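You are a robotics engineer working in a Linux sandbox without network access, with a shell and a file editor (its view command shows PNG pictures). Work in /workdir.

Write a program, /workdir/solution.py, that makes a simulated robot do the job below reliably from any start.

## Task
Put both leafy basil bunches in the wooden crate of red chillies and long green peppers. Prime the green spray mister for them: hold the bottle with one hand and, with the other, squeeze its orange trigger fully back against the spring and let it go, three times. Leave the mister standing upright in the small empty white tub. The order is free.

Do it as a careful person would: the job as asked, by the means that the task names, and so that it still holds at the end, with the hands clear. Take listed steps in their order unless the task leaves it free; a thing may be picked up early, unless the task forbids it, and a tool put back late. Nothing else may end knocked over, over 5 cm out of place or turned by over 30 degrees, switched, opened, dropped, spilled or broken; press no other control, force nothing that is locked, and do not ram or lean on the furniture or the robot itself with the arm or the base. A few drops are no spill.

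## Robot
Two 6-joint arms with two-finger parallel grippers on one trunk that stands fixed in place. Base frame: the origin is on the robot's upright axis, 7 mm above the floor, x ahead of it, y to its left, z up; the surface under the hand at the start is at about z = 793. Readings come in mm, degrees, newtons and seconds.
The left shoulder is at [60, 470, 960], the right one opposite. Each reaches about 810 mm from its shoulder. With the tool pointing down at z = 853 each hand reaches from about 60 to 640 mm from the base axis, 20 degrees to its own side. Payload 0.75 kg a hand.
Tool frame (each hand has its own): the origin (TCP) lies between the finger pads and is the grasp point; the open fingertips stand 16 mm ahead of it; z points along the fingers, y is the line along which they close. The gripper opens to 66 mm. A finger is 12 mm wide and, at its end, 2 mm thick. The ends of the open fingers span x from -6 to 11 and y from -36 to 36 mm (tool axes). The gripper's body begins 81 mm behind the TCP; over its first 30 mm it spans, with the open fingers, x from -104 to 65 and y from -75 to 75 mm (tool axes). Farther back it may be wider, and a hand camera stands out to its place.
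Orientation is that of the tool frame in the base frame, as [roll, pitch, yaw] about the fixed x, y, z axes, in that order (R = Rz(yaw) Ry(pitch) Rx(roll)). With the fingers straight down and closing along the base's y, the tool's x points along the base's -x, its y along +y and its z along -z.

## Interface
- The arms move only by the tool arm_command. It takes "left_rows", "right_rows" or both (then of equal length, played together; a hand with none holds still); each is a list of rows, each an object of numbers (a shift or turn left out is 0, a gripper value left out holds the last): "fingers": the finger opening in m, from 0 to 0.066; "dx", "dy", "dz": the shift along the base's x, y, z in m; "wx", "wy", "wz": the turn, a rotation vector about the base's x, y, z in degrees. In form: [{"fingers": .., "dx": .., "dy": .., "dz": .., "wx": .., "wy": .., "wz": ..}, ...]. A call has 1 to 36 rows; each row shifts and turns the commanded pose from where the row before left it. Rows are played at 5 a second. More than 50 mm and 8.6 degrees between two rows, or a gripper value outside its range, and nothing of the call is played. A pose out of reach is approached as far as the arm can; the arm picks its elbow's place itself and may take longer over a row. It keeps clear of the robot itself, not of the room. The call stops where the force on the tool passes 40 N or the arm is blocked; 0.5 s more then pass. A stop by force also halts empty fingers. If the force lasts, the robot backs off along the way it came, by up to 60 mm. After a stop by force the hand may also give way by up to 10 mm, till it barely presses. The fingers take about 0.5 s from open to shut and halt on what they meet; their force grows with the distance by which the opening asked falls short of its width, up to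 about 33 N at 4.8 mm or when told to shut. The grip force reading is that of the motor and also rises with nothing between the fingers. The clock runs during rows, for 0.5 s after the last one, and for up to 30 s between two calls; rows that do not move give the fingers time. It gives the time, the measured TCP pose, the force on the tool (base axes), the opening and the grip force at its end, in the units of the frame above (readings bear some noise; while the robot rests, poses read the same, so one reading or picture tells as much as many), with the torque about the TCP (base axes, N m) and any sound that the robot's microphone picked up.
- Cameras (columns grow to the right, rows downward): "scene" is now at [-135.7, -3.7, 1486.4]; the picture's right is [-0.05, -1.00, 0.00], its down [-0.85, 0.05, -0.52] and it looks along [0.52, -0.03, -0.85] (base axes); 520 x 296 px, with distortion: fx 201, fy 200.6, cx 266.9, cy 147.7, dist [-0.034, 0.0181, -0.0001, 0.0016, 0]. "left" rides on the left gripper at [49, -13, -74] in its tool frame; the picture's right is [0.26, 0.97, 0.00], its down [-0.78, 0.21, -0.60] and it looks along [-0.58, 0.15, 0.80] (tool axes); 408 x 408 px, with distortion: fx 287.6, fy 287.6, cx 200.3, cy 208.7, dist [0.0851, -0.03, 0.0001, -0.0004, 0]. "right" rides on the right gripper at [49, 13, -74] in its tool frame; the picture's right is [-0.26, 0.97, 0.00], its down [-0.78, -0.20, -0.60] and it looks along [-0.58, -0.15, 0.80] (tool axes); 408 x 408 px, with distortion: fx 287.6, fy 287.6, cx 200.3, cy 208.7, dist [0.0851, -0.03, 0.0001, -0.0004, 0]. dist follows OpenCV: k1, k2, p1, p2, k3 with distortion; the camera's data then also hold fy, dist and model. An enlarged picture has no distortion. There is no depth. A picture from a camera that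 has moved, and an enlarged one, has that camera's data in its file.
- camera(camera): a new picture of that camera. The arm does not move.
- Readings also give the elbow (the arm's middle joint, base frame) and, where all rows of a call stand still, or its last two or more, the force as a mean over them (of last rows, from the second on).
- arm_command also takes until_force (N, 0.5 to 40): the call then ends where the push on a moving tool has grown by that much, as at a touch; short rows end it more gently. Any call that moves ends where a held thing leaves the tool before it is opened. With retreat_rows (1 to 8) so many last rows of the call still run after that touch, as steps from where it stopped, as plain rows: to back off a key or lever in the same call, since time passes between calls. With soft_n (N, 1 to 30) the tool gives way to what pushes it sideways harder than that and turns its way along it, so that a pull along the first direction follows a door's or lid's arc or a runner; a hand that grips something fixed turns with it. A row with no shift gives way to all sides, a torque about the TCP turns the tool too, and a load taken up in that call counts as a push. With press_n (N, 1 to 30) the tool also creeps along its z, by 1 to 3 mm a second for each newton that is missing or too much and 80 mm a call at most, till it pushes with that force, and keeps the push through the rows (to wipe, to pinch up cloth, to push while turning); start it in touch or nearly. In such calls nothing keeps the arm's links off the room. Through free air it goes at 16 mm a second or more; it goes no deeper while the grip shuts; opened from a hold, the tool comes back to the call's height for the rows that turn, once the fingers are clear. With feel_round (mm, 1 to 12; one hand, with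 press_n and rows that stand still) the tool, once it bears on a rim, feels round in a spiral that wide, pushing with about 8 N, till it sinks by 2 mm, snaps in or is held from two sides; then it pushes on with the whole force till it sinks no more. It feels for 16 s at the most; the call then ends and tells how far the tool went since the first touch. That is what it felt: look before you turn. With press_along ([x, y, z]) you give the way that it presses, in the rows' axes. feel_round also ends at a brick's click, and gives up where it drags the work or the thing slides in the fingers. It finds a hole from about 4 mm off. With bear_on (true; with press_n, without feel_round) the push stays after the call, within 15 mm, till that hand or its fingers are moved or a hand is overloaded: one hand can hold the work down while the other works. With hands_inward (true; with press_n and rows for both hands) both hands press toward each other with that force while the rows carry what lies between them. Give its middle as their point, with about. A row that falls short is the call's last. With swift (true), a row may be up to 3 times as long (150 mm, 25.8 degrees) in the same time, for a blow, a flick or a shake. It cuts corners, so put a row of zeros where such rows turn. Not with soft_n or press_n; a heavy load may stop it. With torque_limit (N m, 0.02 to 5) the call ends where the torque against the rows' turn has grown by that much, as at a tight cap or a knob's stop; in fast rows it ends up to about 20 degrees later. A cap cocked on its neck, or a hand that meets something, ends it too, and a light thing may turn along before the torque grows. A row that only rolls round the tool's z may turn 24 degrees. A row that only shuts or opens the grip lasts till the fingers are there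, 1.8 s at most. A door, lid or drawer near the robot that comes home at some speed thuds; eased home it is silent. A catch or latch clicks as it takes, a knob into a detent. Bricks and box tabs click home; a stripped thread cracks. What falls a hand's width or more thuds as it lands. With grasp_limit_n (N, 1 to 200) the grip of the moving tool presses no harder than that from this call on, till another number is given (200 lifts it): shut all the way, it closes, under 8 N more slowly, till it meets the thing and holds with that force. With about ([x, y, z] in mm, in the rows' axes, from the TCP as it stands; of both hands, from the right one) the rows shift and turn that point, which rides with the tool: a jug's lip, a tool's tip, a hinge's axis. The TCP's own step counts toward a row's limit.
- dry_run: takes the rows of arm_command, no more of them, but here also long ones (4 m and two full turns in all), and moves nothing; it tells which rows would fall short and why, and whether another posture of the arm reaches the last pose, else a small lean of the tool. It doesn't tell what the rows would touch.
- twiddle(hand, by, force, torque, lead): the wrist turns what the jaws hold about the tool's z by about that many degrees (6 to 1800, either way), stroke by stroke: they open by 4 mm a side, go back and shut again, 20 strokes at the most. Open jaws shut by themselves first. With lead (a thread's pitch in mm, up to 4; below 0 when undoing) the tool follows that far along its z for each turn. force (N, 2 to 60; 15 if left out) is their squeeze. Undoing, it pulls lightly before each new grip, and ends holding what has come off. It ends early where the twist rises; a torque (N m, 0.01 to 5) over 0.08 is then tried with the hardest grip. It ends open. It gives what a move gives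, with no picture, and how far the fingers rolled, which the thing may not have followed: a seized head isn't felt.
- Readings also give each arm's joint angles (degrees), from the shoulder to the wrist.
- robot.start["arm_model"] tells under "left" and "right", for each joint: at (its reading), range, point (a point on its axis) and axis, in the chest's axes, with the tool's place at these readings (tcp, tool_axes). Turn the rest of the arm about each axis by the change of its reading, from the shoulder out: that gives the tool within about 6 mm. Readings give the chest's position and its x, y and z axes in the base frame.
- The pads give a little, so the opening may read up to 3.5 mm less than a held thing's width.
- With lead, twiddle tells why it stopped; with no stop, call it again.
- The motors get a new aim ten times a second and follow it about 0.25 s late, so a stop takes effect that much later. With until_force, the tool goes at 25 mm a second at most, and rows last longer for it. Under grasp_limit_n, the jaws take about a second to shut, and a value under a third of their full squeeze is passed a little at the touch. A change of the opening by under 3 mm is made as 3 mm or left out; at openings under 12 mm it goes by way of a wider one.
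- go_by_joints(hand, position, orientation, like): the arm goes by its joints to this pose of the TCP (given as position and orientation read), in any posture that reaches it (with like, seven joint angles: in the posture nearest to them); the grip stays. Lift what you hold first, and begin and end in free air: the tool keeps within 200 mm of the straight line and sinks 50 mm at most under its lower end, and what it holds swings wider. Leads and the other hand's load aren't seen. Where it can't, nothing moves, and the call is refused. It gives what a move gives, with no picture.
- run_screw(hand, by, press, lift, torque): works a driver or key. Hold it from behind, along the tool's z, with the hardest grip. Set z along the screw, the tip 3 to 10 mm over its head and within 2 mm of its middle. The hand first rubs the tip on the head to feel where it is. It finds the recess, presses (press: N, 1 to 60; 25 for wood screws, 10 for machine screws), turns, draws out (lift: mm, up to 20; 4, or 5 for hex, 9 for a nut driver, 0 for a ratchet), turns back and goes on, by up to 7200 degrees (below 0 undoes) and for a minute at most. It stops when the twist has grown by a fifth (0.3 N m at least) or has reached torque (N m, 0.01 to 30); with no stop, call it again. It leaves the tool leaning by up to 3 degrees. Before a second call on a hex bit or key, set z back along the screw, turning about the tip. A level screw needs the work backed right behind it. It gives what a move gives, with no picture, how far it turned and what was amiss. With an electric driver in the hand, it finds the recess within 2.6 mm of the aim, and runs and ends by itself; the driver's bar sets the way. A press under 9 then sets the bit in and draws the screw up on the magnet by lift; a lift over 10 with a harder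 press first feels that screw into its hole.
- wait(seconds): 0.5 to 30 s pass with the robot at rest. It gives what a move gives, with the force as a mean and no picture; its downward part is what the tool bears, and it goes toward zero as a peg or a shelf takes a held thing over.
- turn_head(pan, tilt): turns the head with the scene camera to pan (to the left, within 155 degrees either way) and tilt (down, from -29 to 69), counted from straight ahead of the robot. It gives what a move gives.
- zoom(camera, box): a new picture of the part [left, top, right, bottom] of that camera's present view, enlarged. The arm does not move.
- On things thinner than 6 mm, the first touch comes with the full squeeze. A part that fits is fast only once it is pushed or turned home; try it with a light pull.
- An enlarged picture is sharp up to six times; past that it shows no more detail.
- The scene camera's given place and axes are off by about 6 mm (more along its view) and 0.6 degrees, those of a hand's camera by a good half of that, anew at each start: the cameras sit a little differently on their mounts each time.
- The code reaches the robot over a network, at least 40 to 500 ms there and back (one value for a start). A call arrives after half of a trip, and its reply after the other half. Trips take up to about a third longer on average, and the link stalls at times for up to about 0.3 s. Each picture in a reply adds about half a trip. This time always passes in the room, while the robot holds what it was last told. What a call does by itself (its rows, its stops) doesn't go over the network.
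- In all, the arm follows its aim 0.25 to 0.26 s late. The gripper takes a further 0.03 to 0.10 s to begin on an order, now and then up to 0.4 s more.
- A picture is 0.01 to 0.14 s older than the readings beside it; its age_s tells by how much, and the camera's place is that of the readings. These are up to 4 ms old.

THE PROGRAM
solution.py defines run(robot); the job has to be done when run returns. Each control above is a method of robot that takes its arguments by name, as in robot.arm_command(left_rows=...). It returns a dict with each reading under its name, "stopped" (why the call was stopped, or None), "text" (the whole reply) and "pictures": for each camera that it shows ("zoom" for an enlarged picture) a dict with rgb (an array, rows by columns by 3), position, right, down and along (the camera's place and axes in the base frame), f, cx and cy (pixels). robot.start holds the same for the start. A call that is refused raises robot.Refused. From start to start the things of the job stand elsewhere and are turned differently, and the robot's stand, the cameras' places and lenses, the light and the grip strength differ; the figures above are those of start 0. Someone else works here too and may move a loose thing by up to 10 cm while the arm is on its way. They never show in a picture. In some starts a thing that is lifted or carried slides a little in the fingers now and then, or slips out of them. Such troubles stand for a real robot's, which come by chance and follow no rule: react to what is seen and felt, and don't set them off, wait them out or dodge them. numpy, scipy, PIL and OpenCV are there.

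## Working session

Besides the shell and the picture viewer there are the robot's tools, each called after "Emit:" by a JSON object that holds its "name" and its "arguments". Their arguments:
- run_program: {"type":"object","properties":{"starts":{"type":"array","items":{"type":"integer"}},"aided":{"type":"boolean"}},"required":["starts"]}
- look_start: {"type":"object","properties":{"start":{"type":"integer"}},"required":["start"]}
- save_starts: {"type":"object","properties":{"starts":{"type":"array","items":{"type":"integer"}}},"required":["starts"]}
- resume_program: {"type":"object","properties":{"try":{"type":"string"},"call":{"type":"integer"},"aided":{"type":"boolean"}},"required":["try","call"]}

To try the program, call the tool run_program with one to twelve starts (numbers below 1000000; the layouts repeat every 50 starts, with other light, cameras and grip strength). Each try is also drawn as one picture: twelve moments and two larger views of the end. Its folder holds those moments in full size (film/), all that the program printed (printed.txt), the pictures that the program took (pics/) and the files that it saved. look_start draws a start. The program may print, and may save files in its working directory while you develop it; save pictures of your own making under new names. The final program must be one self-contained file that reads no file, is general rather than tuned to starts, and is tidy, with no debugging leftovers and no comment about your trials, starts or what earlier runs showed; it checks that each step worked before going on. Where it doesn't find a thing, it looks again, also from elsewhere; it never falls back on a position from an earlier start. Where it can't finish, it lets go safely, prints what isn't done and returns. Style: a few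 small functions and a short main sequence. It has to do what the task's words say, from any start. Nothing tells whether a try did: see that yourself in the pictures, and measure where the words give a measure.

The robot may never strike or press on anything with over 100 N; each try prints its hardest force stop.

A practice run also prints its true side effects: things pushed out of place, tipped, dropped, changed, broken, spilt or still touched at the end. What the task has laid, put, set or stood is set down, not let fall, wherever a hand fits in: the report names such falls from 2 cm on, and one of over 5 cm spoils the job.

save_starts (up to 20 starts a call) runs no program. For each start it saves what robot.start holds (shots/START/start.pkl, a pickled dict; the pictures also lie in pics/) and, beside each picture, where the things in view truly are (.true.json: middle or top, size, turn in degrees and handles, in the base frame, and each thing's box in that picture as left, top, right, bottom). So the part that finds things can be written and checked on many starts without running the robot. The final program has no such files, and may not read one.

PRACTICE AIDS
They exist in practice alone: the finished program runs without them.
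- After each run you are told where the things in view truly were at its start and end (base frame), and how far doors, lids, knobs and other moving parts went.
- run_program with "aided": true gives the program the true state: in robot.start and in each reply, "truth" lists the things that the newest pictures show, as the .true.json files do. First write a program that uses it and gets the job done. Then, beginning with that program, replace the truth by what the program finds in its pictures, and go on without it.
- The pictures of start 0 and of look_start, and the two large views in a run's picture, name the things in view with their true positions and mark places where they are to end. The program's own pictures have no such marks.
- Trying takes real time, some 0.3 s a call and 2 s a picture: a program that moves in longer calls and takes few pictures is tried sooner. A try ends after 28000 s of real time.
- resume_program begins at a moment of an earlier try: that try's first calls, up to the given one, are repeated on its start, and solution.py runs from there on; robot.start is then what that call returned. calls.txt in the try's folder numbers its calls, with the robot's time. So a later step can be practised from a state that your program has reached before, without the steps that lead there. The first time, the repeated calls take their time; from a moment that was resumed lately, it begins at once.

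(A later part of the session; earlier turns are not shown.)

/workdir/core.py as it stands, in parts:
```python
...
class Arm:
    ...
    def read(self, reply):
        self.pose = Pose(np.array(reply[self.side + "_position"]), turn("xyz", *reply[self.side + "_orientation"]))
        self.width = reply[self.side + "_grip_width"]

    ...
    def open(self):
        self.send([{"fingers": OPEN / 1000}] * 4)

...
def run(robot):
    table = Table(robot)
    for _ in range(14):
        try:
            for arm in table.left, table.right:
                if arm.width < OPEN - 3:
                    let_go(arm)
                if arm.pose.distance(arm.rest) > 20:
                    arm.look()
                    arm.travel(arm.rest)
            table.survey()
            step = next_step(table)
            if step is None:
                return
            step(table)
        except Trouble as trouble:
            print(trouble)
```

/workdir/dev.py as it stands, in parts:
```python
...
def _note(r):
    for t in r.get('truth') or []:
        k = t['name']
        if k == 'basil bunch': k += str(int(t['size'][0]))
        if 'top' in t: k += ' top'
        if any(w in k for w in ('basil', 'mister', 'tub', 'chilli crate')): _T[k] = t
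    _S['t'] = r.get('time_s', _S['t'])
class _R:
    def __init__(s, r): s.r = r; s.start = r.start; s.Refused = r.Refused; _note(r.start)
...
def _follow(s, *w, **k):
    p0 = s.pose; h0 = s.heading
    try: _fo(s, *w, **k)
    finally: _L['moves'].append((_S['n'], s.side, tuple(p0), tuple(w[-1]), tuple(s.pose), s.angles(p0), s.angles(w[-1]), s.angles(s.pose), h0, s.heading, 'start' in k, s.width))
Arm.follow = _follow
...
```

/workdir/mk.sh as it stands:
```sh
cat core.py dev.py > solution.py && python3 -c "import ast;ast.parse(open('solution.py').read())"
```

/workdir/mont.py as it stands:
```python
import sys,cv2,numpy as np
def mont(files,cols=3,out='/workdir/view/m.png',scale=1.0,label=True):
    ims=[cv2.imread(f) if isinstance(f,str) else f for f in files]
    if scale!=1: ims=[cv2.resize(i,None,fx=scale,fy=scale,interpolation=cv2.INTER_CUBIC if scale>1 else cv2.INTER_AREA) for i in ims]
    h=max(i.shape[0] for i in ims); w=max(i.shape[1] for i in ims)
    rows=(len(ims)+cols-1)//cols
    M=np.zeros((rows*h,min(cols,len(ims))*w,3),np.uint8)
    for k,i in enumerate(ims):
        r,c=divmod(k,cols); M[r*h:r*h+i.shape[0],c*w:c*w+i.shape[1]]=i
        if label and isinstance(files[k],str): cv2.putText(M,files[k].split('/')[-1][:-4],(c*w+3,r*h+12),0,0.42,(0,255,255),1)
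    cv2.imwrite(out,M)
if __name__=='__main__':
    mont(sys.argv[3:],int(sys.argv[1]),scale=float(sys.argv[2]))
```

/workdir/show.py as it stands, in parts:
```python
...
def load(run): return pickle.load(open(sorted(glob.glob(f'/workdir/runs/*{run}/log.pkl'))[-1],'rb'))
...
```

```bash
cd /workdir && head -95 runs/010_start11/trace.txt | grep -v "fit crate scene\|fit tub scene v1[0-9]" | sed 's/\.\([] ]\)/\1/g; s/  */ /g' | cut -c1-190; tail -1 runs/010_start11/trace.txt; python3 show.py 010_start11 4 7 8 11 12 15 16 17 18 21 22 23 24 25 28 29 30 31 32 33
```

```text
[7 10s] fit tub scene v3 0.33 [534 -39 801] yaw 96 tilt 1 moved [-6 -3 1] ERR [ 6 14 2] -0 ttilt 0 
[7 10s] fit mister scene v3 0.59 [ 433 -131 800] yaw 109 tilt 1 moved [-3 1 -0] ERR [ 5 13 1] -3 ttilt 0 
[7 10s] basil v3 | [363 5 799] 179 ERR [-18 12] -7 | [353 90 799] -176 ERR [-19 8] -2
[7 10s] measure_level
[10 19s] fit mister right v4 0.53 [ 433 -145 801] yaw 108 tilt 0 moved [ -1 -15 1] ERR [ 4 -2 2] -4 ttilt 0 ([2.1, 1.0, -0.2], 0.39)
[13 24s] fit tub scene v6 0.34 [533 -39 802] yaw 96 tilt 1 moved [ 1 -3 1] ERR [ 5 14 3] 0 ttilt 0 
[13 24s] fit mister scene v6 0.60 [ 432 -130 801] yaw 109 tilt 1 moved [ 4 2 -0] ERR [ 3 13 2] -3 ttilt 0 
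[13 24s] basil v6 | [362 5 800] 179 ERR [-19 12] -7 | [352 89 800] -175 ERR [-20 7] -1
[13 24s] move_basil
[16 38s] basil v7 | [370 3 800] 179 ERR [-11 9] -7 | [365 87 800] -178 ERR [-8 3] -4
[18 39s] basil v8 | [363 84 800] 179 ERR [-10 1] -7 | [366 0 800] -179 ERR [-15 7] -5
[29 52s] shut left w 58.5 [365 -0 826] lean 0 q [-57 62 42 -0 76 -27]
[34 63s] open left [465 284 882]
[37 70s] fit mister scene v10 0.60 [ 432 -130 801] yaw 110 tilt 1 moved [ 4 2 -0] ERR [ 3 13 2] -2 ttilt 0 
[37 70s] basil v10 | [352 90 800] -176 ERR [-20 8] -2
[37 70s] move_basil
[40 84s] basil v11 | [367 88 800] -174 ERR [-6 5] 0
[42 86s] basil v12 | [362 86 800] -173 ERR [-11 3] 1
[52 97s] shut left w 52.3 [362 85 826] lean 15 q [-55 56 56 8 81 117]
[57 108s] open left [375 271 879]
[60 115s] fit mister scene v14 0.60 [ 432 -130 801] yaw 109 tilt 1 moved [ 4 2 -0] ERR [ 3 13 2] -3 ttilt 0 
[60 115s] basil v14
[60 115s] bring_mister
[63 125s] fit mister right v15 0.49 [ 429 -136 799] yaw 108 tilt 1 moved [-3 -5 -2] ERR [ 1 8 -0] -4 ttilt 0 ([2.5, 1.3, -1.6], 0.38)
[65 128s] fit mister right v16 0.61 [ 433 -142 801] yaw 108 tilt 1 moved [ 4 -6 2] ERR [4 1 2] -4 ttilt 0 ([2.0, 0.6, 0.5], 0.36)
[71 136s] shut right w 23.7 [ 431 -142 1009] lean 1 q [ 42 39 49 -0 92 114]
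[74 139s] fit mister right v17 0.57 [ 432 -141 818] yaw 109 tilt 1 moved [-1 1 -2] ERR [0 2 2] -4 ttilt 1 ([1.6, 1.3, 1.4], 0.33)
[76 144s] fit mister right v18 0.63 [383 -80 818] yaw 90 tilt 1 moved [-0 1 -4] ERR [1 0 0] -4 ttilt 2 ([1.9, 1.4, -0.3], 0.37)
[84 151s] set_down None [ 382 -78 1009] goal [ 384 -79 1003] w 23.7
[85 153s] open right [ 382 -78 1009]
[93 163s] fit tub scene v20 0.24 [535 -37 801] yaw 98 tilt 0 moved [-5 -1 0] ERR [ 7 16 2] 2 ttilt 0 
[93 163s] fit mister scene v20 0.49 [383 -66 801] yaw 93 tilt 1 moved [ 3 2 -0] ERR [ 5 13 2] -1 ttilt 0 
[93 163s] basil v20
[93 163s] prime
[96 176s] fit mister right v21 0.55 [367 -83 797] yaw 93 tilt 3 moved [-16 -16 -4] ERR [-12 -4 -2] -1 ttilt 0 ([2.0, 1.7, 0.3], 0.35)
[98 179s] fit mister right v22 0.71 [372 -80 795] yaw 95 tilt 4 moved [ 5 3 -2] ERR [-7 -1 -4] 1 ttilt 0 ([2.2, 1.2, -0.7], 0.35)
[105 189s] shut right w 40.3 [378 -82 910] lean 70 q [31 38 99 94 59 48]
[108 198s] fit mister left v23 0.57 [388 -84 807] yaw 92 tilt 3 moved [ 5 -17 6] ERR [ 8 -5 8] -1 ttilt 0 ([-2.4, 0.6, 4.3], 0.3)
[111 202s] fit mister left v24 0.59 [384 -86 806] yaw 91 tilt 3 moved [-5 -2 -2] ERR [ 3 -7 7] -2 ttilt 0 ([-2.3, 0.3, 4.0], 0.29)
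[113 204s] fit mister left v25 0.56 [383 -85 804] yaw 90 tilt 3 moved [-1 1 -1] ERR [ 3 -6 5] -3 ttilt 0 ([-2.4, 0.1, 4.5], 0.27)
[123 216s] !! ['heard: click'] None
[123 216s] shut left w 51.0 [372 -76 973] lean 72 q [-76 52 61 83 58 75]
[124 218s] open left [374 -74 973]
[125 219s] !! ['heard: click'] None
[125 219s] shut left w 50.7 [372 -76 973] lean 72 q [-76 52 61 83 58 75]
[126 221s] open left [375 -74 973]
[127 223s] !! ['heard: click'] None
[127 223s] shut left w 50.2 [372 -76 972] lean 72 q [-76 52 61 83 58 75]
[128 224s] open left [374 -74 973]
[135 233s] open left [380 -76 972]
[145 252s] open right [377 -81 911]
[153 264s] fit tub scene v27 0.25 [534 -38 802] yaw 97 tilt 1 moved [-6 -2 0] ERR [ 6 15 3] 1 ttilt 0 
[153 264s] fit mister scene v27 0.49 [383 -64 801] yaw 96 tilt 1 moved [ 3 4 -0] ERR [ 4 13 2] -1 ttilt 0 
[153 264s] basil v27
[153 264s] stand_in_tub
[156 275s] fit mister right v28 0.53 [369 -81 796] yaw 95 tilt 3 moved [-14 -17 -5] ERR [-11 -4 -3] -2 ttilt 0 ([2.2, 1.5, -0.0], 0.32)
[158 278s] fit mister right v29 0.63 [370 -81 797] yaw 95 tilt 3 moved [1 0 0] ERR [-9 -4 -2] -2 ttilt 0 ([1.9, 1.7, 0.4], 0.32)
[162 284s] shut right w 23.7 [ 380 -80 1000] lean 59 q [33 26 90 69 55 81]
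[165 288s] fit mister right v30 0.49 [371 -81 881] yaw 96 tilt 0 moved [-2 1 0] ERR [-5 1 -0] -1 ttilt 3 ([2.3, 1.5, -0.6], 0.3)
[168 294s] fit mister right v31 0.48 [532 -37 880] yaw 85 tilt 1 moved [-3 1 0] ERR [-7 2 -1] -2 ttilt 2 ([2.1, 1.7, -0.8], 0.3)
[169 294s] fit tub scene v32 0.19 [531 -45 802] yaw 96 tilt 1 moved [-3 -7 1] ERR [3 8 3] 0 ttilt 0 
[169 294s] fit mister scene v32 0.44 [553 -25 881] yaw 86 tilt 3 moved [20 11 1] ERR [12 14 -0] -1 ttilt 2 
[170 296s] !! [] stopped in row 4 (right hand): the force on the tool passed its limit at 40 N (the readings are from after the stop); the commanded pose is now the measured one
[170 296s] PRINT the right arm stopped: stopped in row 4 (right hand): the force on the tool passed its limit at 40 N (the readings are from after the stop); the commanded pose is now the me
[171 299s] open right [ 529 -55 1058]
[183 314s] fit tub scene v34 0.18 [519 -54 801] yaw -9 tilt 0 moved [19 -2 -0] ERR [ 12 -12 2] -90 ttilt 0 
[183 314s] fit mister scene v34 0.18 [548 29 801] yaw 125 tilt 0 moved [0 1 0] ERR [-14 38 18] 21 ttilt 60 
[186 320s] fit tub scene v36 0.12 [530 -14 802] yaw 170 tilt 0 moved [22 38 0] ERR [23 28 3] 89 ttilt 0 
[186 320s] fit mister scene v36 0.17 [549 22 801] yaw 122 tilt 0 moved [ 1 2 -0] ERR [-14 31 18] 18 ttilt 60 
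[189 324s] fit tub scene v38 0.12 [497 -51 801] yaw 168 tilt 0 moved [-3 1 -0] ERR [-10 -9 2] 87 ttilt 0 
[189 324s] fit mister scene v38 0.14 [619 3 801] yaw 175 tilt 0 moved [ 87 -289 -0] ERR [57 12 18] 71 ttilt 60 
[192 334s] fit tub right v39 0.29 [526 -61 803] yaw 79 tilt 1 moved [2 7 1] ERR [ 19 -19 4] -2 ttilt 0 ([1.7, 1.3, 0.7], 0.31)
[192 334s] fit mister right v39 0.18 [569 -47 802] yaw -146 tilt 0 moved [5 5 0] ERR [ 6 -39 19] 110 ttilt 60 ([1.7, 1.3, 0.7], 0.31)
[195 343s] fit mister left v40 0.13 [526 249 802] yaw 140 tilt 1 moved [ 2 -3 0] ERR [-36 258 19] 36 ttilt 60 ([-3.4, 0.3, 5.9], 0.3)
[195 343s] PRINT the crate, the tub or the mister is not to be seen
[198 347s] fit tub scene v42 0.18 [519 -53 801] yaw -9 tilt 0 moved [ 3 -1 -0] ERR [ 12 -11 2] -90 ttilt 0 
[198 347s] fit mister scene v42 0.18 [550 31 802] yaw 127 tilt 0 moved [2 3 0] ERR [-12 39 19] 23 ttilt 60 
[201 353s] fit tub scene v44 0.12 [504 -54 801] yaw 172 tilt 0 moved [-4 -2 -0] ERR [ -3 -12 2] -89 ttilt 0 
[201 353s] fit mister scene v44 0.17 [549 23 801] yaw 120 tilt 0 moved [ 1 3 -0] ERR [-14 31 18] 16 ttilt 60 
[204 358s] fit tub scene v46 0.12 [498 -50 801] yaw 168 tilt 0 moved [-2 2 -0] ERR [-9 -8 2] 87 ttilt 0 
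[204 358s] fit mister scene v46 0.14 [619 3 801] yaw 176 tilt 0 moved [ 87 -289 -0] ERR [57 12 18] 72 ttilt 60 
[207 368s] fit tub right v47 0.29 [525 -60 803] yaw 79 tilt 1 moved [ 1 -0 1] ERR [ 18 -18 4] -2 ttilt 0 ([1.4, 1.1, 0.3], 0.3)
[207 368s] fit mister right v47 0.17 [571 -43 801] yaw -146 tilt 0 moved [-1 1 -0] ERR [ 9 -34 18] 110 ttilt 60 ([1.4, 1.1, 0.3], 0.3)
[210 377s] fit mister left v48 0.12 [526 250 801] yaw 139 tilt 1 moved [ 2 -10 0] ERR [-37 259 18] 35 ttilt 60 ([-3.4, 0.5, 5.6], 0.31)
[210 377s] PRINT the crate, the tub or the mister is not to be seen
[300 585s] END cpu 182
```

View /workdir/view/m.png

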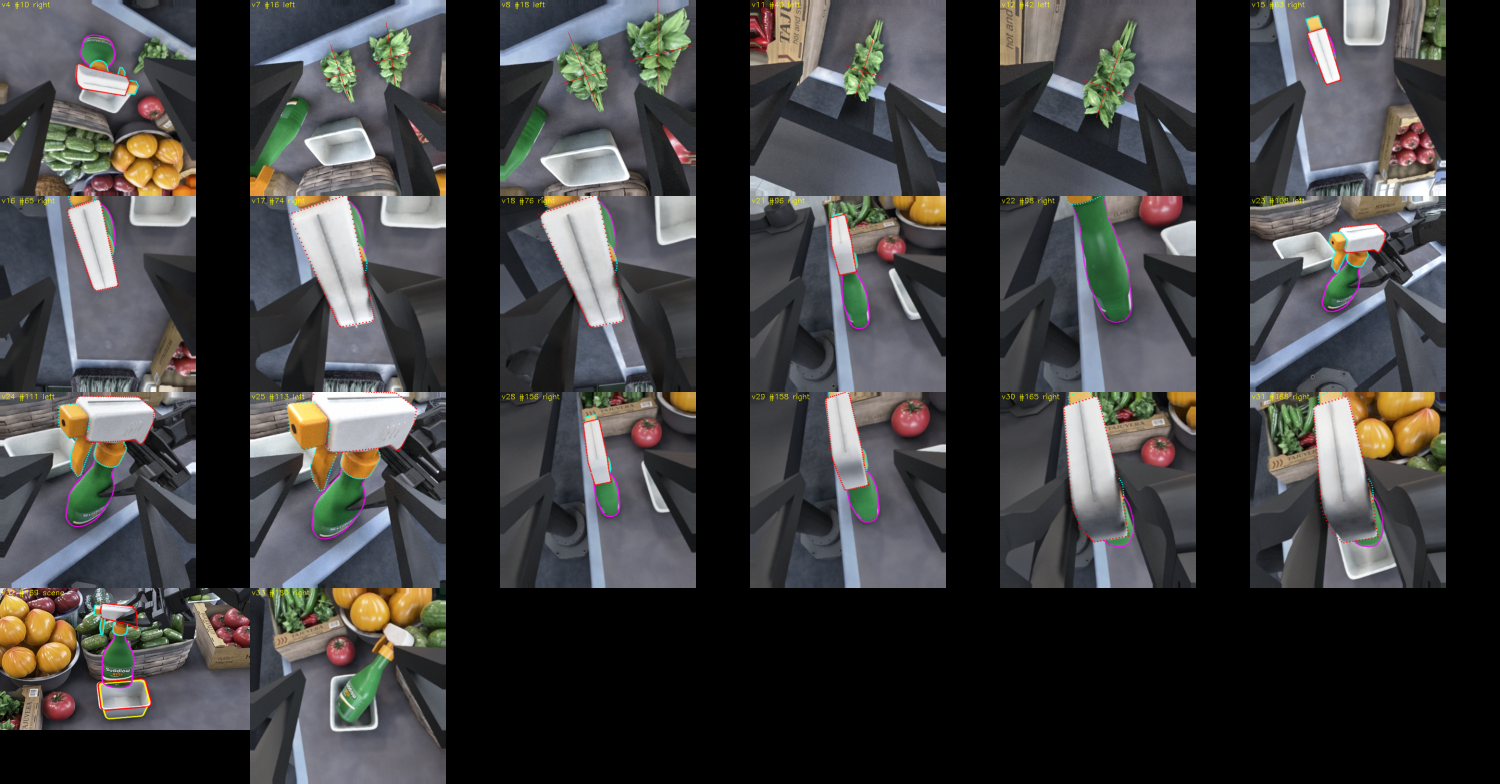

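```bash
cd /workdir && cat > mv.py <<'E'
import sys
from show import *
np.set_printoptions(precision=1,suppress=True,linewidth=220)
L=load(sys.argv[1]); a,b=int(sys.argv[2]),int(sys.argv[3])
for m in L['moves']:
    n,side,p0,g,p1,q0,qg,q1,h0,h1,st,w=m[:12]
    if a<=n<=b: print(n,side[0],'d',(g[0]-p0[0]).round(),'err',p1[0]-g[0],'qerr',q1-qg,'h',''.join('+' if x>.5 else '-' if x<-.5 else '0' for x in h1),'bend %.0f'%q1[2],*m[12:])
E
python3 mv.py 010_start11 14 34 | sed 's/\.\([] ]\)/\1/g; s/  */ /g'; python3 mv.py 010_start11 108 176 | sed 's/\.\([] ]\)/\1/g; s/  */ /g'; sed -n 168,173p runs/010_start11/calls.txt | cut -c1-900
```

```text
14 l d [ 41 -487 -23] err [-0.2 0.5 -5.7] qerr [-0.3 -0.8 2.5 0.8 -1.6 -0.2] h -+--++ bend 33
15 l d [ 0 -1 -172] err [ 0.4 -1.4 2 ] qerr [ 0.1 0 -0.4 -0.3 0 0.1] h +++--+ bend 48
17 l d [ 25 -11 -62] err [-1.1 2.5 0.5] qerr [ 0 -0.7 1.1 -0 -0.5 0.4] h ++-+-+ bend 48
19 l d [ 18 -18 -11] err [-1 1.2 -1.7] qerr [-0.1 0 0.3 0.1 0.1 -0.2] h ++-++- bend 37
20 l d [ 1 -1 2] err [ 1.7 -1.7 0.7] qerr [ 0.1 0.5 -1.1 -0.1 0.4 -0 ] h ++---+ bend 35
21 l d [-2 2 -1] err [ 0 0.7 -6.1] qerr [ 0.1 0.4 0.3 -0.1 -0.4 0.2] h --++-+ bend 37
22 l d [-0 -1 6] err [-1 0.3 -1.8] qerr [-0.2 -0 0.4 0.3 -0.3 -0.1] h ---++- bend 37
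23 l d [ 0 -0 -16] err [-0.7 -0 4 ] qerr [-0.1 -0.7 0.6 0.1 -0.3 0 ] h 0++0-0 bend 39
24 l d [ 1 -0 -20] err [-0.2 -0.4 1.8] qerr [-0.1 -0.2 0.1 0.1 -0 -0.1] h +++--0 bend 40
25 l d [ 0 0 -18] err [-0.1 -1.5 4.5] qerr [ 0 -0.3 -0.2 -0.3 0.2 -0.1] h +++--+ bend 41
26 l d [ 0 1 -20] err [ 0.4 1.9 -3.8] qerr [ 0.2 0.4 -0 -0.1 0.2 0.2] h ++++-+ bend 43
27 l d [-0 -2 4] err [-0.6 1.9 -5.6] qerr [-0 0.4 0.3 0.3 -0.1 -0.1] h --++-- bend 43
28 l d [ 1 -2 6] err [-0.8 -0.4 -0.8] qerr [-0.1 0.2 -0.2 -0.1 0.2 0.1] h 0---++ bend 42
30 l d [ 0 0 100] err [ 0.9 -1.2 0.2] qerr [-0 0.4 -0.7 0.1 0.3 -0.2] h 0---+0 bend 34
31 l d [100 285 -0] err [2.1 0.2 5.9] qerr [ 0.4 0.4 -1.8 -0.5 2 0.4] h +-++-+ bend 75
32 l d [-2 -0 -6] err [-0 0.8 1 ] qerr [ 0.2 0.1 -0.3 -0.2 0.6 0.2] h --++-- bend 76
33 l d [ 0 -1 -46] err [ 0.4 -0.1 3.3] qerr [-0 -0.2 -0.4 0.1 0.7 0.1] h -+++-- bend 80
109 l d [ 36 -47 -58] err [-3.2 1 -3.7] qerr [ 0 -0.4 0.7 -0.3 -1.2 0.4] h ++-+-- bend 93
110 l d [ 3 -1 4] err [ 0.8 -1.7 -0.4] qerr [ 0.1 0.3 -0.2 0.8 -0 -0.8] h 0+-++- bend 92
112 l d [ 21 -20 -12] err [-1.2 1.2 -1 ] qerr [-0.2 -0.1 0.3 -0.1 0.3 0.3] h ++-0-+ bend 87
114 l d [10 -8 -4] err [ 0.2 -0.8 0.1] qerr [-0.2 0.2 -0.4 -0.6 0.4 0.7] h ++-+-+ bend 84
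115 l d [10 -7 -5] err [-0.2 1.8 -1.8] qerr [ 0 -0.1 0.5 0.2 0.1 -0.3] h ++-+-- bend 82
116 l d [ 10 -10 -3] err [-0.3 -0.1 0.6] qerr [-0.1 -0 -0.2 -0.9 0.2 0.8] h ++---+ bend 78
117 l d [-1 1 -0] err [ 0.4 -1.3 1.1] qerr [ 0.2 -0.1 0.1 1.4 -0.6 -1.4] h -+--+- bend 77
118 l d [-1 2 -1] err [ 1.3 -1 1.5] qerr [ 0.1 0.2 -0.3 0.6 0.2 -0.4] h -+--++ bend 75
119 l d [-2 2 -2] err [0.4 0.6 1 ] qerr [ 0.1 -0.2 0.4 0.8 -0.1 -0.8] h -+--++ bend 73
120 l d [-1 0 -1] err [ 1.2 -0.3 1.6] qerr [ 0.1 0.1 -0.3 0.1 0.2 0.1] h -+--++ bend 69
121 l d [-2 1 -2] err [ 1.7 -0.2 0.3] qerr [ 0.1 0.3 -0.5 0.1 0.3 -0.1] h -+--++ bend 65
122 l d [-2 1 -0] err [ 0.1 -0.2 0.5] qerr [-0 -0 0.2 0.7 -0 -0.6] h -+--++ bend 62
129 l d [ 1 -1 0] err [-1.6 -0.1 -6.1] qerr [-0.1 0.3 0.3 -0.4 -0.3 0.3] h +-++-- bend 66
130 l d [ 2 -0 6] err [-0.9 0.4 -0.7] qerr [-0.1 -0.1 0.2 -0.3 -0.1 0.4] h +-++-- bend 70
131 l d [ 2 -1 1] err [-0.3 0.6 0.5] qerr [-0 -0.1 0.1 -0.4 0.1 0.5] h +-++-- bend 73
132 l d [ 1 -1 -0] err [-1.5 0.8 -1.7] qerr [-0 -0.2 0.5 -0.2 -0.4 -0.1] h +-++-- bend 76
133 l d [ 2 -1 2] err [-0.8 0 -0.7] qerr [-0.1 0 -0.1 -0.9 0.1 0.5] h +-++-- bend 77
134 l d [ 2 -1 1] err [ 0.6 0.8 -1.1] qerr [ 0.1 0 -0.1 -0.9 -0 1 ] h +-++-0 bend 78
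136 l d [-11 9 5] err [ 0.5 -0.4 0.3] qerr [ 0.1 -0 -0.2 -0.2 -0.3 0.7] h --+++- bend 81
137 l d [-12 9 5] err [-0.2 -0 1.4] qerr [ 0.1 -0.2 0.2 1 -0.1 -0.7] h --+++- bend 85
138 l d [-11 9 4] err [ 0.1 -0.9 1.8] qerr [-0.1 -0 -0.4 -0.7 0 0.1] h --+-++ bend 87
139 l d [-11 10 3] err [-0.1 1.4 1 ] qerr [ 0.1 -0.4 0.3 0.1 -0.3 0.1] h --+++- bend 91
140 l d [ 0 -1 -1] err [-0.9 -0.1 1.5] qerr [-0 -0.2 0.4 1.5 0.1 -1.5] h -+-0+- bend 91
141 l d [ 1 0 -1] err [ 0.6 -0.6 0.1] qerr [-0.1 0.2 -0.5 -1.4 0.2 1.3] h 0+---+ bend 90
143 l d [-56 559 168] err [-5.5 20.6 2.2] qerr [ 1.5 0.3 -0.5 4.7 0.6 -3.9] h ++--++ bend 81
144 l d [ 6 -21 -2] err [-1.8 -0.1 2 ] qerr [ 0.4 -0.4 -0.1 -0.4 0.2 -0.4] h --+--+ bend 81
146 r d [ 1 -14 5] err [ 1.3 0.2 -0.5] qerr [-0 0.1 -0.4 -0.5 -0.2 0.6] h --+-++ bend 100
147 r d [ 0 -14 6] err [-0.3 -0.4 0.2] qerr [-0 -0.1 0.1 0 -0.1 0 ] h --+-+- bend 102
148 r d [ 2 -14 5] err [-0.2 0.2 0.6] qerr [ 0.1 -0.2 0.1 0.1 -0.1 -0.3] h --+-++ bend 103
149 r d [ 2 -14 4] err [ 0.8 -1.3 -0 ] qerr [-0.2 -0 0.1 -0.1 0 -0.2] h --+-++ bend 104
150 r d [-1 1 0] err [-0 -0.4 0.2] qerr [-0.1 -0.1 0.1 0 0 0.1] h +0000+ bend 104
152 r d [-103 -379 229] err [ 1.4 -0.5 6.1] qerr [-1.4 1.6 -2.5 1.6 2.4 -1.7] h -0--+- bend 79
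154 r d [110 350 -26] err [ -5.6 2 -10.4] qerr [ 1.3 -0.5 1 -2.9 -1 2.3] h ++-+-+ bend 81
155 r d [ 6 -2 -51] err [-0.9 1.9 0.9] qerr [ 0.4 -0.4 0.4 0.2 -0.9 0.3] h -+++-- bend 90
157 r d [ -6 37 -52] err [-0.7 -2.5 -0.2] qerr [-0.3 -0.3 0.6 0.3 0.1 -0.6] h ++++-- bend 93
159 r d [-1 16 -9] err [-1.6 0.1 -2.2] qerr [ 0.2 0.1 0 -0.4 0.1 0.4] h ++-+-- bend 92
160 r d [ 0 16 -7] err [ 0.8 -0.4 0.2] qerr [-0.1 0 -0.2 -0.2 0.1 0.2] h ++-+-- bend 91
161 r d [ -2 17 -10] err [ 0.3 -0.2 -0.4] qerr [-0 0 0 0.1 -0 0 ] h ++-+-- bend 90
163 r d [-9 -7 82] err [ 1.5 -0.3 -11.3] qerr [-0.1 1.3 -0.4 -1.2 0.7 0.5] h ----++ bend 84
164 r d [-1 0 11] err [ 1.3 -0.7 1.2] qerr [-0 -0.3 0.1 -0.2 -0.6 0.1] h 0-++-- bend 85
166 r d [161 44 -1] err [-4.1 -0.6 -8.4] qerr [-0 -0.1 1.5 0.7 0.5 -1.2] h -+--++ bend 42
167 r d [4 1 8] err [1.1 0.1 0.3] qerr [-0 0.3 -0.7 -0.2 0.3 0.2] h 0+---+ bend 40
170 r d [-22 -20 0] err [ 16.6 9.8 -23.4] qerr [ 0.2 5.8 -6.2 -1.8 1.2 2.3] h 000000 bend 46
172 r d [ -1 -13 8] err [1.9 4.8 1.6] qerr [ 0.2 0.7 -1.1 0.8 -0.3 0.3] h --+++- bend 47
173 r d [ -3 -17 6] err [-1 0.2 0.6] qerr [-0 -0 0.1 0.3 0.2 -0.3] h --+-+- bend 49
174 r d [ 0 -13 7] err [-0.6 -0.3 -0.7] qerr [-0 0.2 -0.4 -0.2 0.6 0.4] h --+-+- bend 50
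175 r d [ -0 -12 9] err [0.7 0.6 2.7] qerr [ 0.1 -0.2 -0.2 -0.3 -0.4 0.7] h --+++- bend 51
176 r d [-1 -1 -3] err [-0.3 -1 -2 ] qerr [-0.1 -0.3 1 0.6 -0.4 -0.7] h -++++- bend 52
168 293.7 s camera
169 294.5 s zoom
170 296.2 s arm_command
171 298.6 s arm_command
172 299.8 s arm_command
173 301.0 s arm_command
```

```bash
cd /workdir && python3 - <<'E'
s=open('dev.py').read()
s=s.replace("_S['t'] = r.get('time_s', _S['t'])","_S['t'] = r.get('time_s', _S['t'])\n    if 'left_ft_force' in r: _S['r'] = r")
s=s.replace("'start' in k, s.width))","'start' in k, s.width, _S['r'][s.side + '_ft_force'], _S['r'][s.side + '_ft_torque'], tuple(s.command)))")
open('dev.py','w').write(s)
s=open('mv.py').read().replace("*m[12:])","*(['F %.0f'%np.linalg.norm(m[12])] if len(m)>12 else []))"); open('mv.py','w').write(s)
s=open('core.py').read()
s=s.replace("""            print(trouble)
""","""            print(trouble)
            if 'seen' in str(trouble): return
""")
open('core.py','w').write(s)
E
cat > tr.sh <<'E'
# tr.sh RUN [grep pattern]
grep -E "${2:-.}" $(ls -d runs/*$1 | tail -1)/trace.txt | sed 's/\.\([] ]\)/\1/g; s/  */ /g; s/\[ /[/g; s/ttilt 0//; s/(the readings.*//' | cut -c1-170
E
sh mk.sh
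```

```text
(no output)
```

Emit:
{"name": "run_program", "arguments": {"starts": [1,23,26], "aided": true}}

```text
start 1: the program ran to its end; ended at 122 s after 24 calls; force stops 0; side effects: none; picture: runs/011_start1/film.png
truly, at the start (base frame, mm): basil bunch middle [391.0, 13.0, 841.0], turned -3.0 degrees; chilli crate middle [459.0, 258.0, 846.0], turned -93.0 degrees; basil bunch middle [387.0, -76.0, 833.0], turned -3.0 degrees; water mister middle [372.0, -163.0, 917.0], turned -21.0 degrees; water mister trigger middle [343.0, -152.0, 985.0], turned to -0.0 degrees (shut 0.0, open 20.0); small serving tub top [540.0, -250.0, 808.0], turned 174.0 degrees; red chilli middle [375.0, 193.0, 818.0], turned 104.0 degrees; red chilli middle [433.0, 180.0, 817.0], turned 179.0 degrees; red chilli middle [440.0, 162.0, 820.0], turned -172.0 degrees; red chilli middle [456.0, 152.0, 833.0], turned -178.0 degrees; small serving tub middle [540.0, -250.0, 832.0], turned 174.0 degrees; long green pepper middle [423.0, 279.0, 856.0], turned 81.0 degrees; red chilli middle [458.0, 190.0, 833.0], turned -173.0 degrees; long green pepper middle [383.0, 325.0, 873.0], turned -113.0 degrees; long green pepper middle [363.0, 297.0, 831.0], turned 86.0 degrees; long green pepper middle [384.0, 292.0, 829.0], turned 82.0 degrees
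truly, at the end (base frame, mm): basil bunch middle [391.0, 13.0, 841.0], turned -3.0 degrees; chilli crate middle [459.0, 258.0, 846.0], turned -93.0 degrees; basil bunch middle [387.0, -76.0, 833.0], turned -3.0 degrees; water mister middle [372.0, -163.0, 917.0], turned -21.0 degrees; water mister trigger middle [343.0, -152.0, 985.0], turned to -0.0 degrees (shut 0.0, open 20.0); small serving tub top [540.0, -250.0, 808.0], turned 174.0 degrees; long green pepper middle [375.0, 349.0, 864.0], turned -102.0 degrees; long green pepper middle [383.0, 325.0, 873.0], turned -113.0 degrees; long green pepper middle [430.0, 318.0, 879.0], turned 91.0 degrees; long green pepper middle [406.0, 321.0, 864.0], turned -102.0 degrees; long green pepper middle [400.0, 330.0, 848.0], turned -110.0 degrees; long green pepper middle [466.0, 387.0, 841.0], turned -5.0 degrees; long green pepper middle [437.0, 400.0, 818.0], turned -13.0 degrees; long green pepper middle [425.0, 361.0, 821.0], turned -43.0 degrees; long green pepper middle [363.0, 297.0, 831.0], turned 86.0 degrees; long green pepper middle [461.0, 288.0, 875.0], turned 96.0 degrees
truly, parts that move: water mister trigger turns from 0 (shut) to 20 (open) degrees: -0 at the start, -0 to -0 on the way, -0 at the end
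there is no room for the hand at the basil
there is no room for the hand at the basil
there is no room for the hand at the basil
there is no room for the hand at the basil
there is no room for the hand at the basil
there is no room for the hand at the basil
there is no room for the hand at the basil
there is no room for the hand at the basil
there is no room for the hand at the basil
there is no room for the hand at the basil
there is no room for the hand at the basil
there is no room for the hand at the basil
there is no room for the hand at the basil

start 23: the program ran to its end; ended at 439 s after 209 calls; force stops 0; side effects: mister tipped; mister was dropped, not set down; picture: runs/011_start23/film.png
truly, at the start (base frame, mm): basil bunch middle [435.0, 48.0, 827.0], turned 4.0 degrees; chilli crate middle [469.0, 300.0, 831.0], turned -86.0 degrees; basil bunch middle [432.0, -119.0, 819.0], turned 110.0 degrees; water mister middle [474.0, -242.0, 903.0], turned 146.0 degrees; small serving tub top [588.0, -78.0, 793.0], turned 2.0 degrees; red chilli middle [395.0, 224.0, 803.0], turned 112.0 degrees; red chilli middle [430.0, 186.0, 803.0], turned 10.0 degrees; red chilli middle [454.0, 219.0, 802.0], turned -173.0 degrees; long green pepper middle [384.0, 356.0, 859.0], turned -105.0 degrees; long green pepper middle [431.0, 316.0, 842.0], turned 89.0 degrees; red chilli middle [463.0, 202.0, 805.0], turned -165.0 degrees; long green pepper middle [369.0, 325.0, 817.0], turned 94.0 degrees; long green pepper middle [432.0, 355.0, 865.0], turned 98.0 degrees; red chilli middle [480.0, 194.0, 819.0], turned -171.0 degrees; long green pepper middle [408.0, 355.0, 850.0], turned -94.0 degrees; long green pepper middle [390.0,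 323.0, 814.0], turned 90.0 degrees
truly, at the end (base frame, mm): basil bunch middle [511.0, 243.0, 876.0], turned 94.0 degrees; chilli crate middle [469.0, 300.0, 831.0], turned -86.0 degrees; basil bunch middle [418.0, 204.0, 875.0], turned -93.0 degrees; water mister middle [642.0, -29.0, 880.0], turned 155.0 degrees; water mister trigger middle [700.0, 2.0, 915.0], turned to -0.0 degrees (shut 0.0, open 20.0); long green pepper middle [374.0, 379.0, 849.0], turned -95.0 degrees; long green pepper middle [385.0, 356.0, 857.0], turned -105.0 degrees; long green pepper middle [435.0, 354.0, 865.0], turned 99.0 degrees; long green pepper middle [409.0, 354.0, 849.0], turned -93.0 degrees; long green pepper middle [403.0, 364.0, 832.0], turned -100.0 degrees; long green pepper middle [459.0, 428.0, 826.0], turned 4.0 degrees; long green pepper middle [428.0, 437.0, 803.0], turned -4.0 degrees; long green pepper middle [421.0, 397.0, 806.0], turned -36.0 degrees; long green pepper middle [466.0, 328.0, 859.0], turned 100.0 degrees; long green pepper middle [369.0, 325.0, 816.0], turned 94.0 degrees; long green pepper middle [454.0, 328.0, 845.0], turned 89.0 degrees
truly, parts that move: water mister trigger turns from 0 (shut) to 20 (open) degrees: -0 at the start, -0 to 20 on the way, -0 at the end
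the mister is not where it was
the crate, the tub or the mister is not to be seen

start 26: the program ran to its end; ended at 406 s after 221 calls; force stops 0; side effects: mister tipped; yellow tomato was pushed out of place; yellow tomato was pushed out of place; gherkin was pushed out of place; bean tub was pushed out of place; picture: runs/011_start26/film.png
truly, at the start (base frame, mm): basil bunch middle [282.0, -138.0, 831.0], turned 175.0 degrees; chilli crate middle [377.0, 122.0, 836.0], turned -93.0 degrees; basil bunch middle [305.0, -213.0, 823.0], turned -3.0 degrees; water mister middle [420.0, -404.0, 907.0], turned 166.0 degrees; water mister trigger middle [450.0, -411.0, 975.0], turned to -0.0 degrees (shut 0.0, open 20.0); small serving tub top [442.0, -283.0, 798.0], turned -93.0 degrees; orange tomato middle [560.0, 275.0, 904.0], turned -82.0 degrees; yellow plum tomato middle [658.0, 379.0, 925.0], turned 20.0 degrees; pickling cucumber middle [577.0, -311.0, 944.0], turned 91.0 degrees; small serving tub middle [442.0, -283.0, 822.0], turned -93.0 degrees; yellow plum tomato middle [688.0, 352.0, 945.0], turned 87.0 degrees; yellow plum tomato middle [652.0, 309.0, 923.0], turned -36.0 degrees; pickling cucumber middle [569.0, -282.0, 896.0], turned 87.0 degrees; long green pepper middle [384.0, 251.0, 831.0], turned -5.0 degrees; pickling cucumber middle [576.0, -311.0, 899.0], turned 118.0 degrees; yellow plum tomato middle [662.0, 375.0, 882.0], turned -1.0 degrees
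truly, at the end (base frame, mm): basil bunch middle [336.0, 25.0, 897.0], turned -98.0 degrees; chilli crate middle [377.0, 122.0, 836.0], turned -93.0 degrees; basil bunch middle [430.0, 14.0, 862.0], turned -83.0 degrees; water mister middle [303.0, -181.0, 817.0], turned -81.0 degrees; water mister trigger middle [232.0, -162.0, 810.0], turned to -0.0 degrees (shut 0.0, open 20.0); small serving tub top [278.0, -91.0, 798.0], turned 175.0 degrees; pickling cucumber middle [454.0, -405.0, 807.0], turned -138.0 degrees; pickling cucumber middle [584.0, -399.0, 896.0], turned -84.0 degrees; pickling cucumber middle [583.0, -311.0, 943.0], turned 111.0 degrees; pickling cucumber middle [608.0, -473.0, 891.0], turned -89.0 degrees; long green pepper middle [294.0, 213.0, 854.0], turned -102.0 degrees; long green pepper middle [385.0, 250.0, 831.0], turned -4.0 degrees; pickling cucumber middle [630.0, -378.0, 929.0], turned 131.0 degrees; pickling cucumber middle [641.0, -486.0, 905.0], turned -72.0 degrees; long green pepper middle [356.0, 263.0, 808.0], turned -13.0 degrees; pickling cucumber middle [576.0, -312.0, 899.0], turned 112.0 degrees
truly, parts that move: water mister trigger turns from 0 (shut) to 20 (open) degrees: -0 at the start, -0 to 20 on the way, -0 at the end
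there is no room for the hand at the basil
there is no room for the hand at the basil
there is no room for the hand at the basil
there is no room for the hand at the basil
the mister is not where it was
the crate, the tub or the mister is not to be seen
```

```bash
cd /workdir && sh tr.sh 011_start23 | sed -n '/stand_in_tub/,$p' | grep -v "fit crate" | head -14; echo; sh tr.sh 011_start26 | grep -v "fit crate\|fit tub scene\|fit mister scene" | head -80 | grep -v "open\|click"
```

```text
[171 344s] stand_in_tub
[174 358s] fit mister right v32 0.51 [425 -117 790] yaw 93 tilt 7 moved [13 -20 -6] ERR [4 -14 -0] -1  ([2.4, -0.3, -2.1], 0.33)
[177 362s] fit mister right v33 0.60 [423 -111 788] yaw 93 tilt 3 moved [-1 6 -2] ERR [2 -8 -2] -1  ([1.4, -1.0, -2.2], 0.34)
[181 370s] shut right w 23.8 [420 -107 990] lean 57 q [28 28 87 66 55 -101]
[184 375s] fit mister right v34 0.40 [422 -106 875] yaw 94 tilt 2 moved [-1 4 2] ERR [-2 4 0] 0 ttilt 4 ([0.3, -0.5, -2.7], 0.34)
[188 389s] fit mister right v35 0.29 [581 -74 877] yaw 2 tilt 4 moved [9 -5 3] ERR [2 1 6] 1 ttilt 1 ([1.1, -1.3, -2.7], 0.34)
[188 389s] PRINT the mister is not where it was
[189 393s] open right [568 -71 1085]
[197 405s] fit tub scene v37 0.15 [573 -59 797] yaw 84 tilt 0 moved [9 1 -0] ERR [-30 16 7] 88  
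[197 405s] fit mister scene v37 0.12 [464 304 797] yaw -98 tilt 0 moved [-100 244 0] ERR [-169 329 16] -73 ttilt 52 
[200 412s] fit tub scene v39 0.10 [598 -69 797] yaw 98 tilt 0 moved [34 -9 -0] ERR [-5 6 7] -78  
[200 412s] fit mister scene v39 0.12 [563 60 797] yaw -71 tilt 0 moved [-41 56 0] ERR [-70 85 16] -46 ttilt 52 
[203 418s] fit tub scene v41 0.15 [610 -75 797] yaw 85 tilt 0 moved [62 9 0] ERR [7 0 7] 89  
[203 418s] fit mister scene v41 0.12 [563 233 797] yaw -2 tilt 0 moved [-1 -3 0] ERR [-70 257 16] 23 ttilt 52 

[7 6s] basil v3 | [298 -141 800] 173 ERR [-16 2] -2 | [290 -212 800] 168 ERR [-15 -0] -9
[7 6s] measure_level
[10 14s] fit mister right v4 0.55 [411 -431 798] yaw -13 tilt 4 moved [-11 -25 -2] ERR [0 -30 3] 1  ([0.6, -0.1, -2.0], 0.4)
[13 17s] basil v6 | [291 -213 799] 168 ERR [-14 -1] -9 | [298 -141 799] 173 ERR [-17 2] -2
[13 17s] move_basil
[13 17s] PRINT there is no room for the hand at the basil
[14 17s] basil v7 | [299 -142 798] 173 ERR [-17 2] -2 | [291 -213 798] 168 ERR [-14 -0] -9
[14 17s] move_basil
[14 17s] PRINT there is no room for the hand at the basil
[15 17s] basil v8 | [299 -142 798] 173 ERR [-17 2] -2 | [291 -213 798] 168 ERR [-14 -0] -9
[15 17s] move_basil
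[15 17s] PRINT there is no room for the hand at the basil
[16 17s] basil v9 | [299 -142 798] 173 ERR [-17 2] -2 | [291 -213 798] 168 ERR [-14 -1] -9
[16 17s] move_basil
[16 17s] PRINT there is no room for the hand at the basil
[17 17s] basil v10 | [290 -213 799] 167 ERR [-15 -0] -10 | [298 -141 798] 173 ERR [-17 2] -2
[17 17s] move_basil
[20 54s] basil v11 | [299 -219 799] 176 ERR [-5 -6] -1 | [300 -149 798] -179 ERR [-19 9] 6
[22 56s] basil v12 | [292 -164 798] 62 ERR [-12 25] 67 | [302 -225 799] -164 ERR [-2 -12] 19
[29 66s] shut right w 54.0 [301 -224 824] lean 15 q [37 25 112 22 43 35]
[38 86s] basil v14 | [299 -141 798] 173 ERR [-17 2] -2
[38 86s] move_basil
[41 98s] basil v15 | [305 -145 798] 179 ERR [-23 5] 4
[43 100s] basil v16 | [299 -142 798] -176 ERR [-18 3] 9
[50 109s] shut right w 55.3 [300 -141 824] lean 15 q [48 30 103 19 38 30]
[59 128s] basil v18
[59 128s] bring_mister
[61 135s] fit mister right v19 0.58 [410 -429 800] yaw -14 tilt 4 moved [-13 -22 1] ERR [-0 -27 5] 0  ([-0.2, 0.3, -2.5], 0.42)
[64 139s] fit mister right v20 0.60 [411 -425 800] yaw -13 tilt 5 moved [1 4 1] ERR [1 -23 5] 1  ([0.0, -0.2, -1.6], 0.4)
[68 145s] shut right w 23.8 [411 -408 1006] lean 4 q [12 12 88 -4 81 26]
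[71 147s] fit mister right v21 0.61 [411 -425 812] yaw -14 tilt 0 moved [0 -0 -5] ERR [-1 -10 4] 1 ttilt 5 ([0.5, -0.2, -2.6], 0.41)
[73 156s] fit mister right v22 0.64 [311 -183 814] yaw 89 tilt 1 moved [1 -1 -6] ERR [10 -10 4] 1 ttilt 4 ([0.6, -0.1, -2.4], 0.38)
[81 162s] set_down None [312 -177 1010] goal [312 -182 1002] w 23.8
[88 174s] basil v24
[88 174s] prime
[91 187s] fit mister right v25 0.57 [273 -177 779] yaw 93 tilt 4 moved [-32 -8 -19] ERR [-24 -12 -16] 5  ([0.2, -0.1, -2.3], 0.39)
[94 191s] fit mister right v26 0.68 [275 -157 782] yaw 92 tilt 0 moved [1 19 3] ERR [-22 8 -13] 4  ([1.1, 0.2, -4.3], 0.37)
[100 200s] shut right w 45.0 [276 -163 895] lean 72 q [28 27 132 109 64 22]
[104 210s] fit mister left v27 0.53 [306 -157 795] yaw 87 tilt 4 moved [1 13 -3] ERR [13 8 0] -1 ttilt 1 ([0.4, 0.5, -1.0], 0.23)
[107 214s] fit mister left v28 0.54 [307 -161 795] yaw 87 tilt 4 moved [1 -5 -0] ERR [13 4 -0] -1 ttilt 1 ([-1.2, 1.1, -6.0], 0.26)
[109 217s] fit mister left v29 0.53 [307 -162 794] yaw 87 tilt 4 moved [-0 -1 -1] ERR [13 3 -1] -1 ttilt 1 ([-0.9, 1.0, -6.4], 0.27)
[120 231s] shut left w 49.0 [297 -156 962] lean 72 q [-84 66 36 75 65 88]
[122 234s] shut left w 48.5 [296 -156 962] lean 72 q [-85 66 36 76 65 87]
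[124 236s] shut left w 48.1 [296 -156 961] lean 72 q [-85 66 36 76 65 87]
[146 274s] basil v31
[146 274s] stand_in_tub
[148 285s] fit mister right v32 0.60 [314 -180 797] yaw 90 tilt 4 moved [13 -16 -2] ERR [21 -20 2] -0  ([1.0, 0.1, -1.9], 0.38)
[150 288s] fit mister right v33 0.68 [312 -175 799] yaw 91 tilt 4 moved [-2 5 2] ERR [19 -15 4] 1  ([0.4, -0.3, -1.8], 0.38)
[154 295s] shut right w 23.8 [302 -165 1004] lean 4 q [54 18 81 -4 82 143]
[157 298s] fit mister right v34 0.67 [308 -168 877] yaw 91 tilt 1 moved [-3 5 -0] ERR [8 -5 4] 1 ttilt 5 ([0.3, -0.3, -2.6], 0.38)
[160 304s] fit mister right v35 0.60 [453 -290 872] yaw 87 tilt 1 moved [0 0 -4] ERR [4 -9 3] 1 ttilt 4 ([0.4, -0.1, -2.2], 0.38)
[173 316s] set_down None [443 -300 1011] goal [444 -303 1003] w 23.8
[183 329s] basil v39
[183 329s] stand_in_tub
[186 339s] fit mister right v40 0.61 [451 -304 799] yaw 84 tilt 4 moved [-4 -14 1] ERR [10 -19 -0] -1  ([0.5, 0.3, -2.4], 0.38)
[188 342s] fit mister right v41 0.54 [452 -300 809] yaw 85 tilt 5 moved [1 4 10] ERR [11 -15 10] -0  ([0.2, 0.0, -2.3], 0.37)
[193 348s] shut right w 23.8 [445 -280 1014] lean 34 q [38 39 54 -27 108 -50]
[195 351s] fit mister right v42 0.39 [450 -302 870] yaw 85 tilt 2 moved [-0 -1 -4] ERR [3 -7 10] 0 ttilt 3 ([0.6, -0.4, -2.6], 0.35)
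[199 361s] fit mister right v43 0.29 [592 -369 866] yaw 167 tilt 5 moved [-21 6 -8] ERR [25 -9 -12] -3 ttilt 32 ([0.4, -0.4, -2.1], 0.37)
[199 361s] PRINT the mister is not where it was
[218 397s] fit mister right v50 0.11 [241 -323 798] yaw -75 tilt 0 moved [-3 1 -0] ERR [-63 -132 18] -174 ttilt 95 ([0.1, -0.2, -2.1], 0.36)
[221 406s] fit mister left v51 0.17 [630 -489 798] yaw 62 tilt 0 moved [290 -477 0] ERR [325 -299 18] -37 ttilt 95 ([-1.4, 0.6, -6.8], 0.28)
[221 406s] PRINT the crate, the tub or the mister is not to be seen
[221 406s] END cpu 96
```

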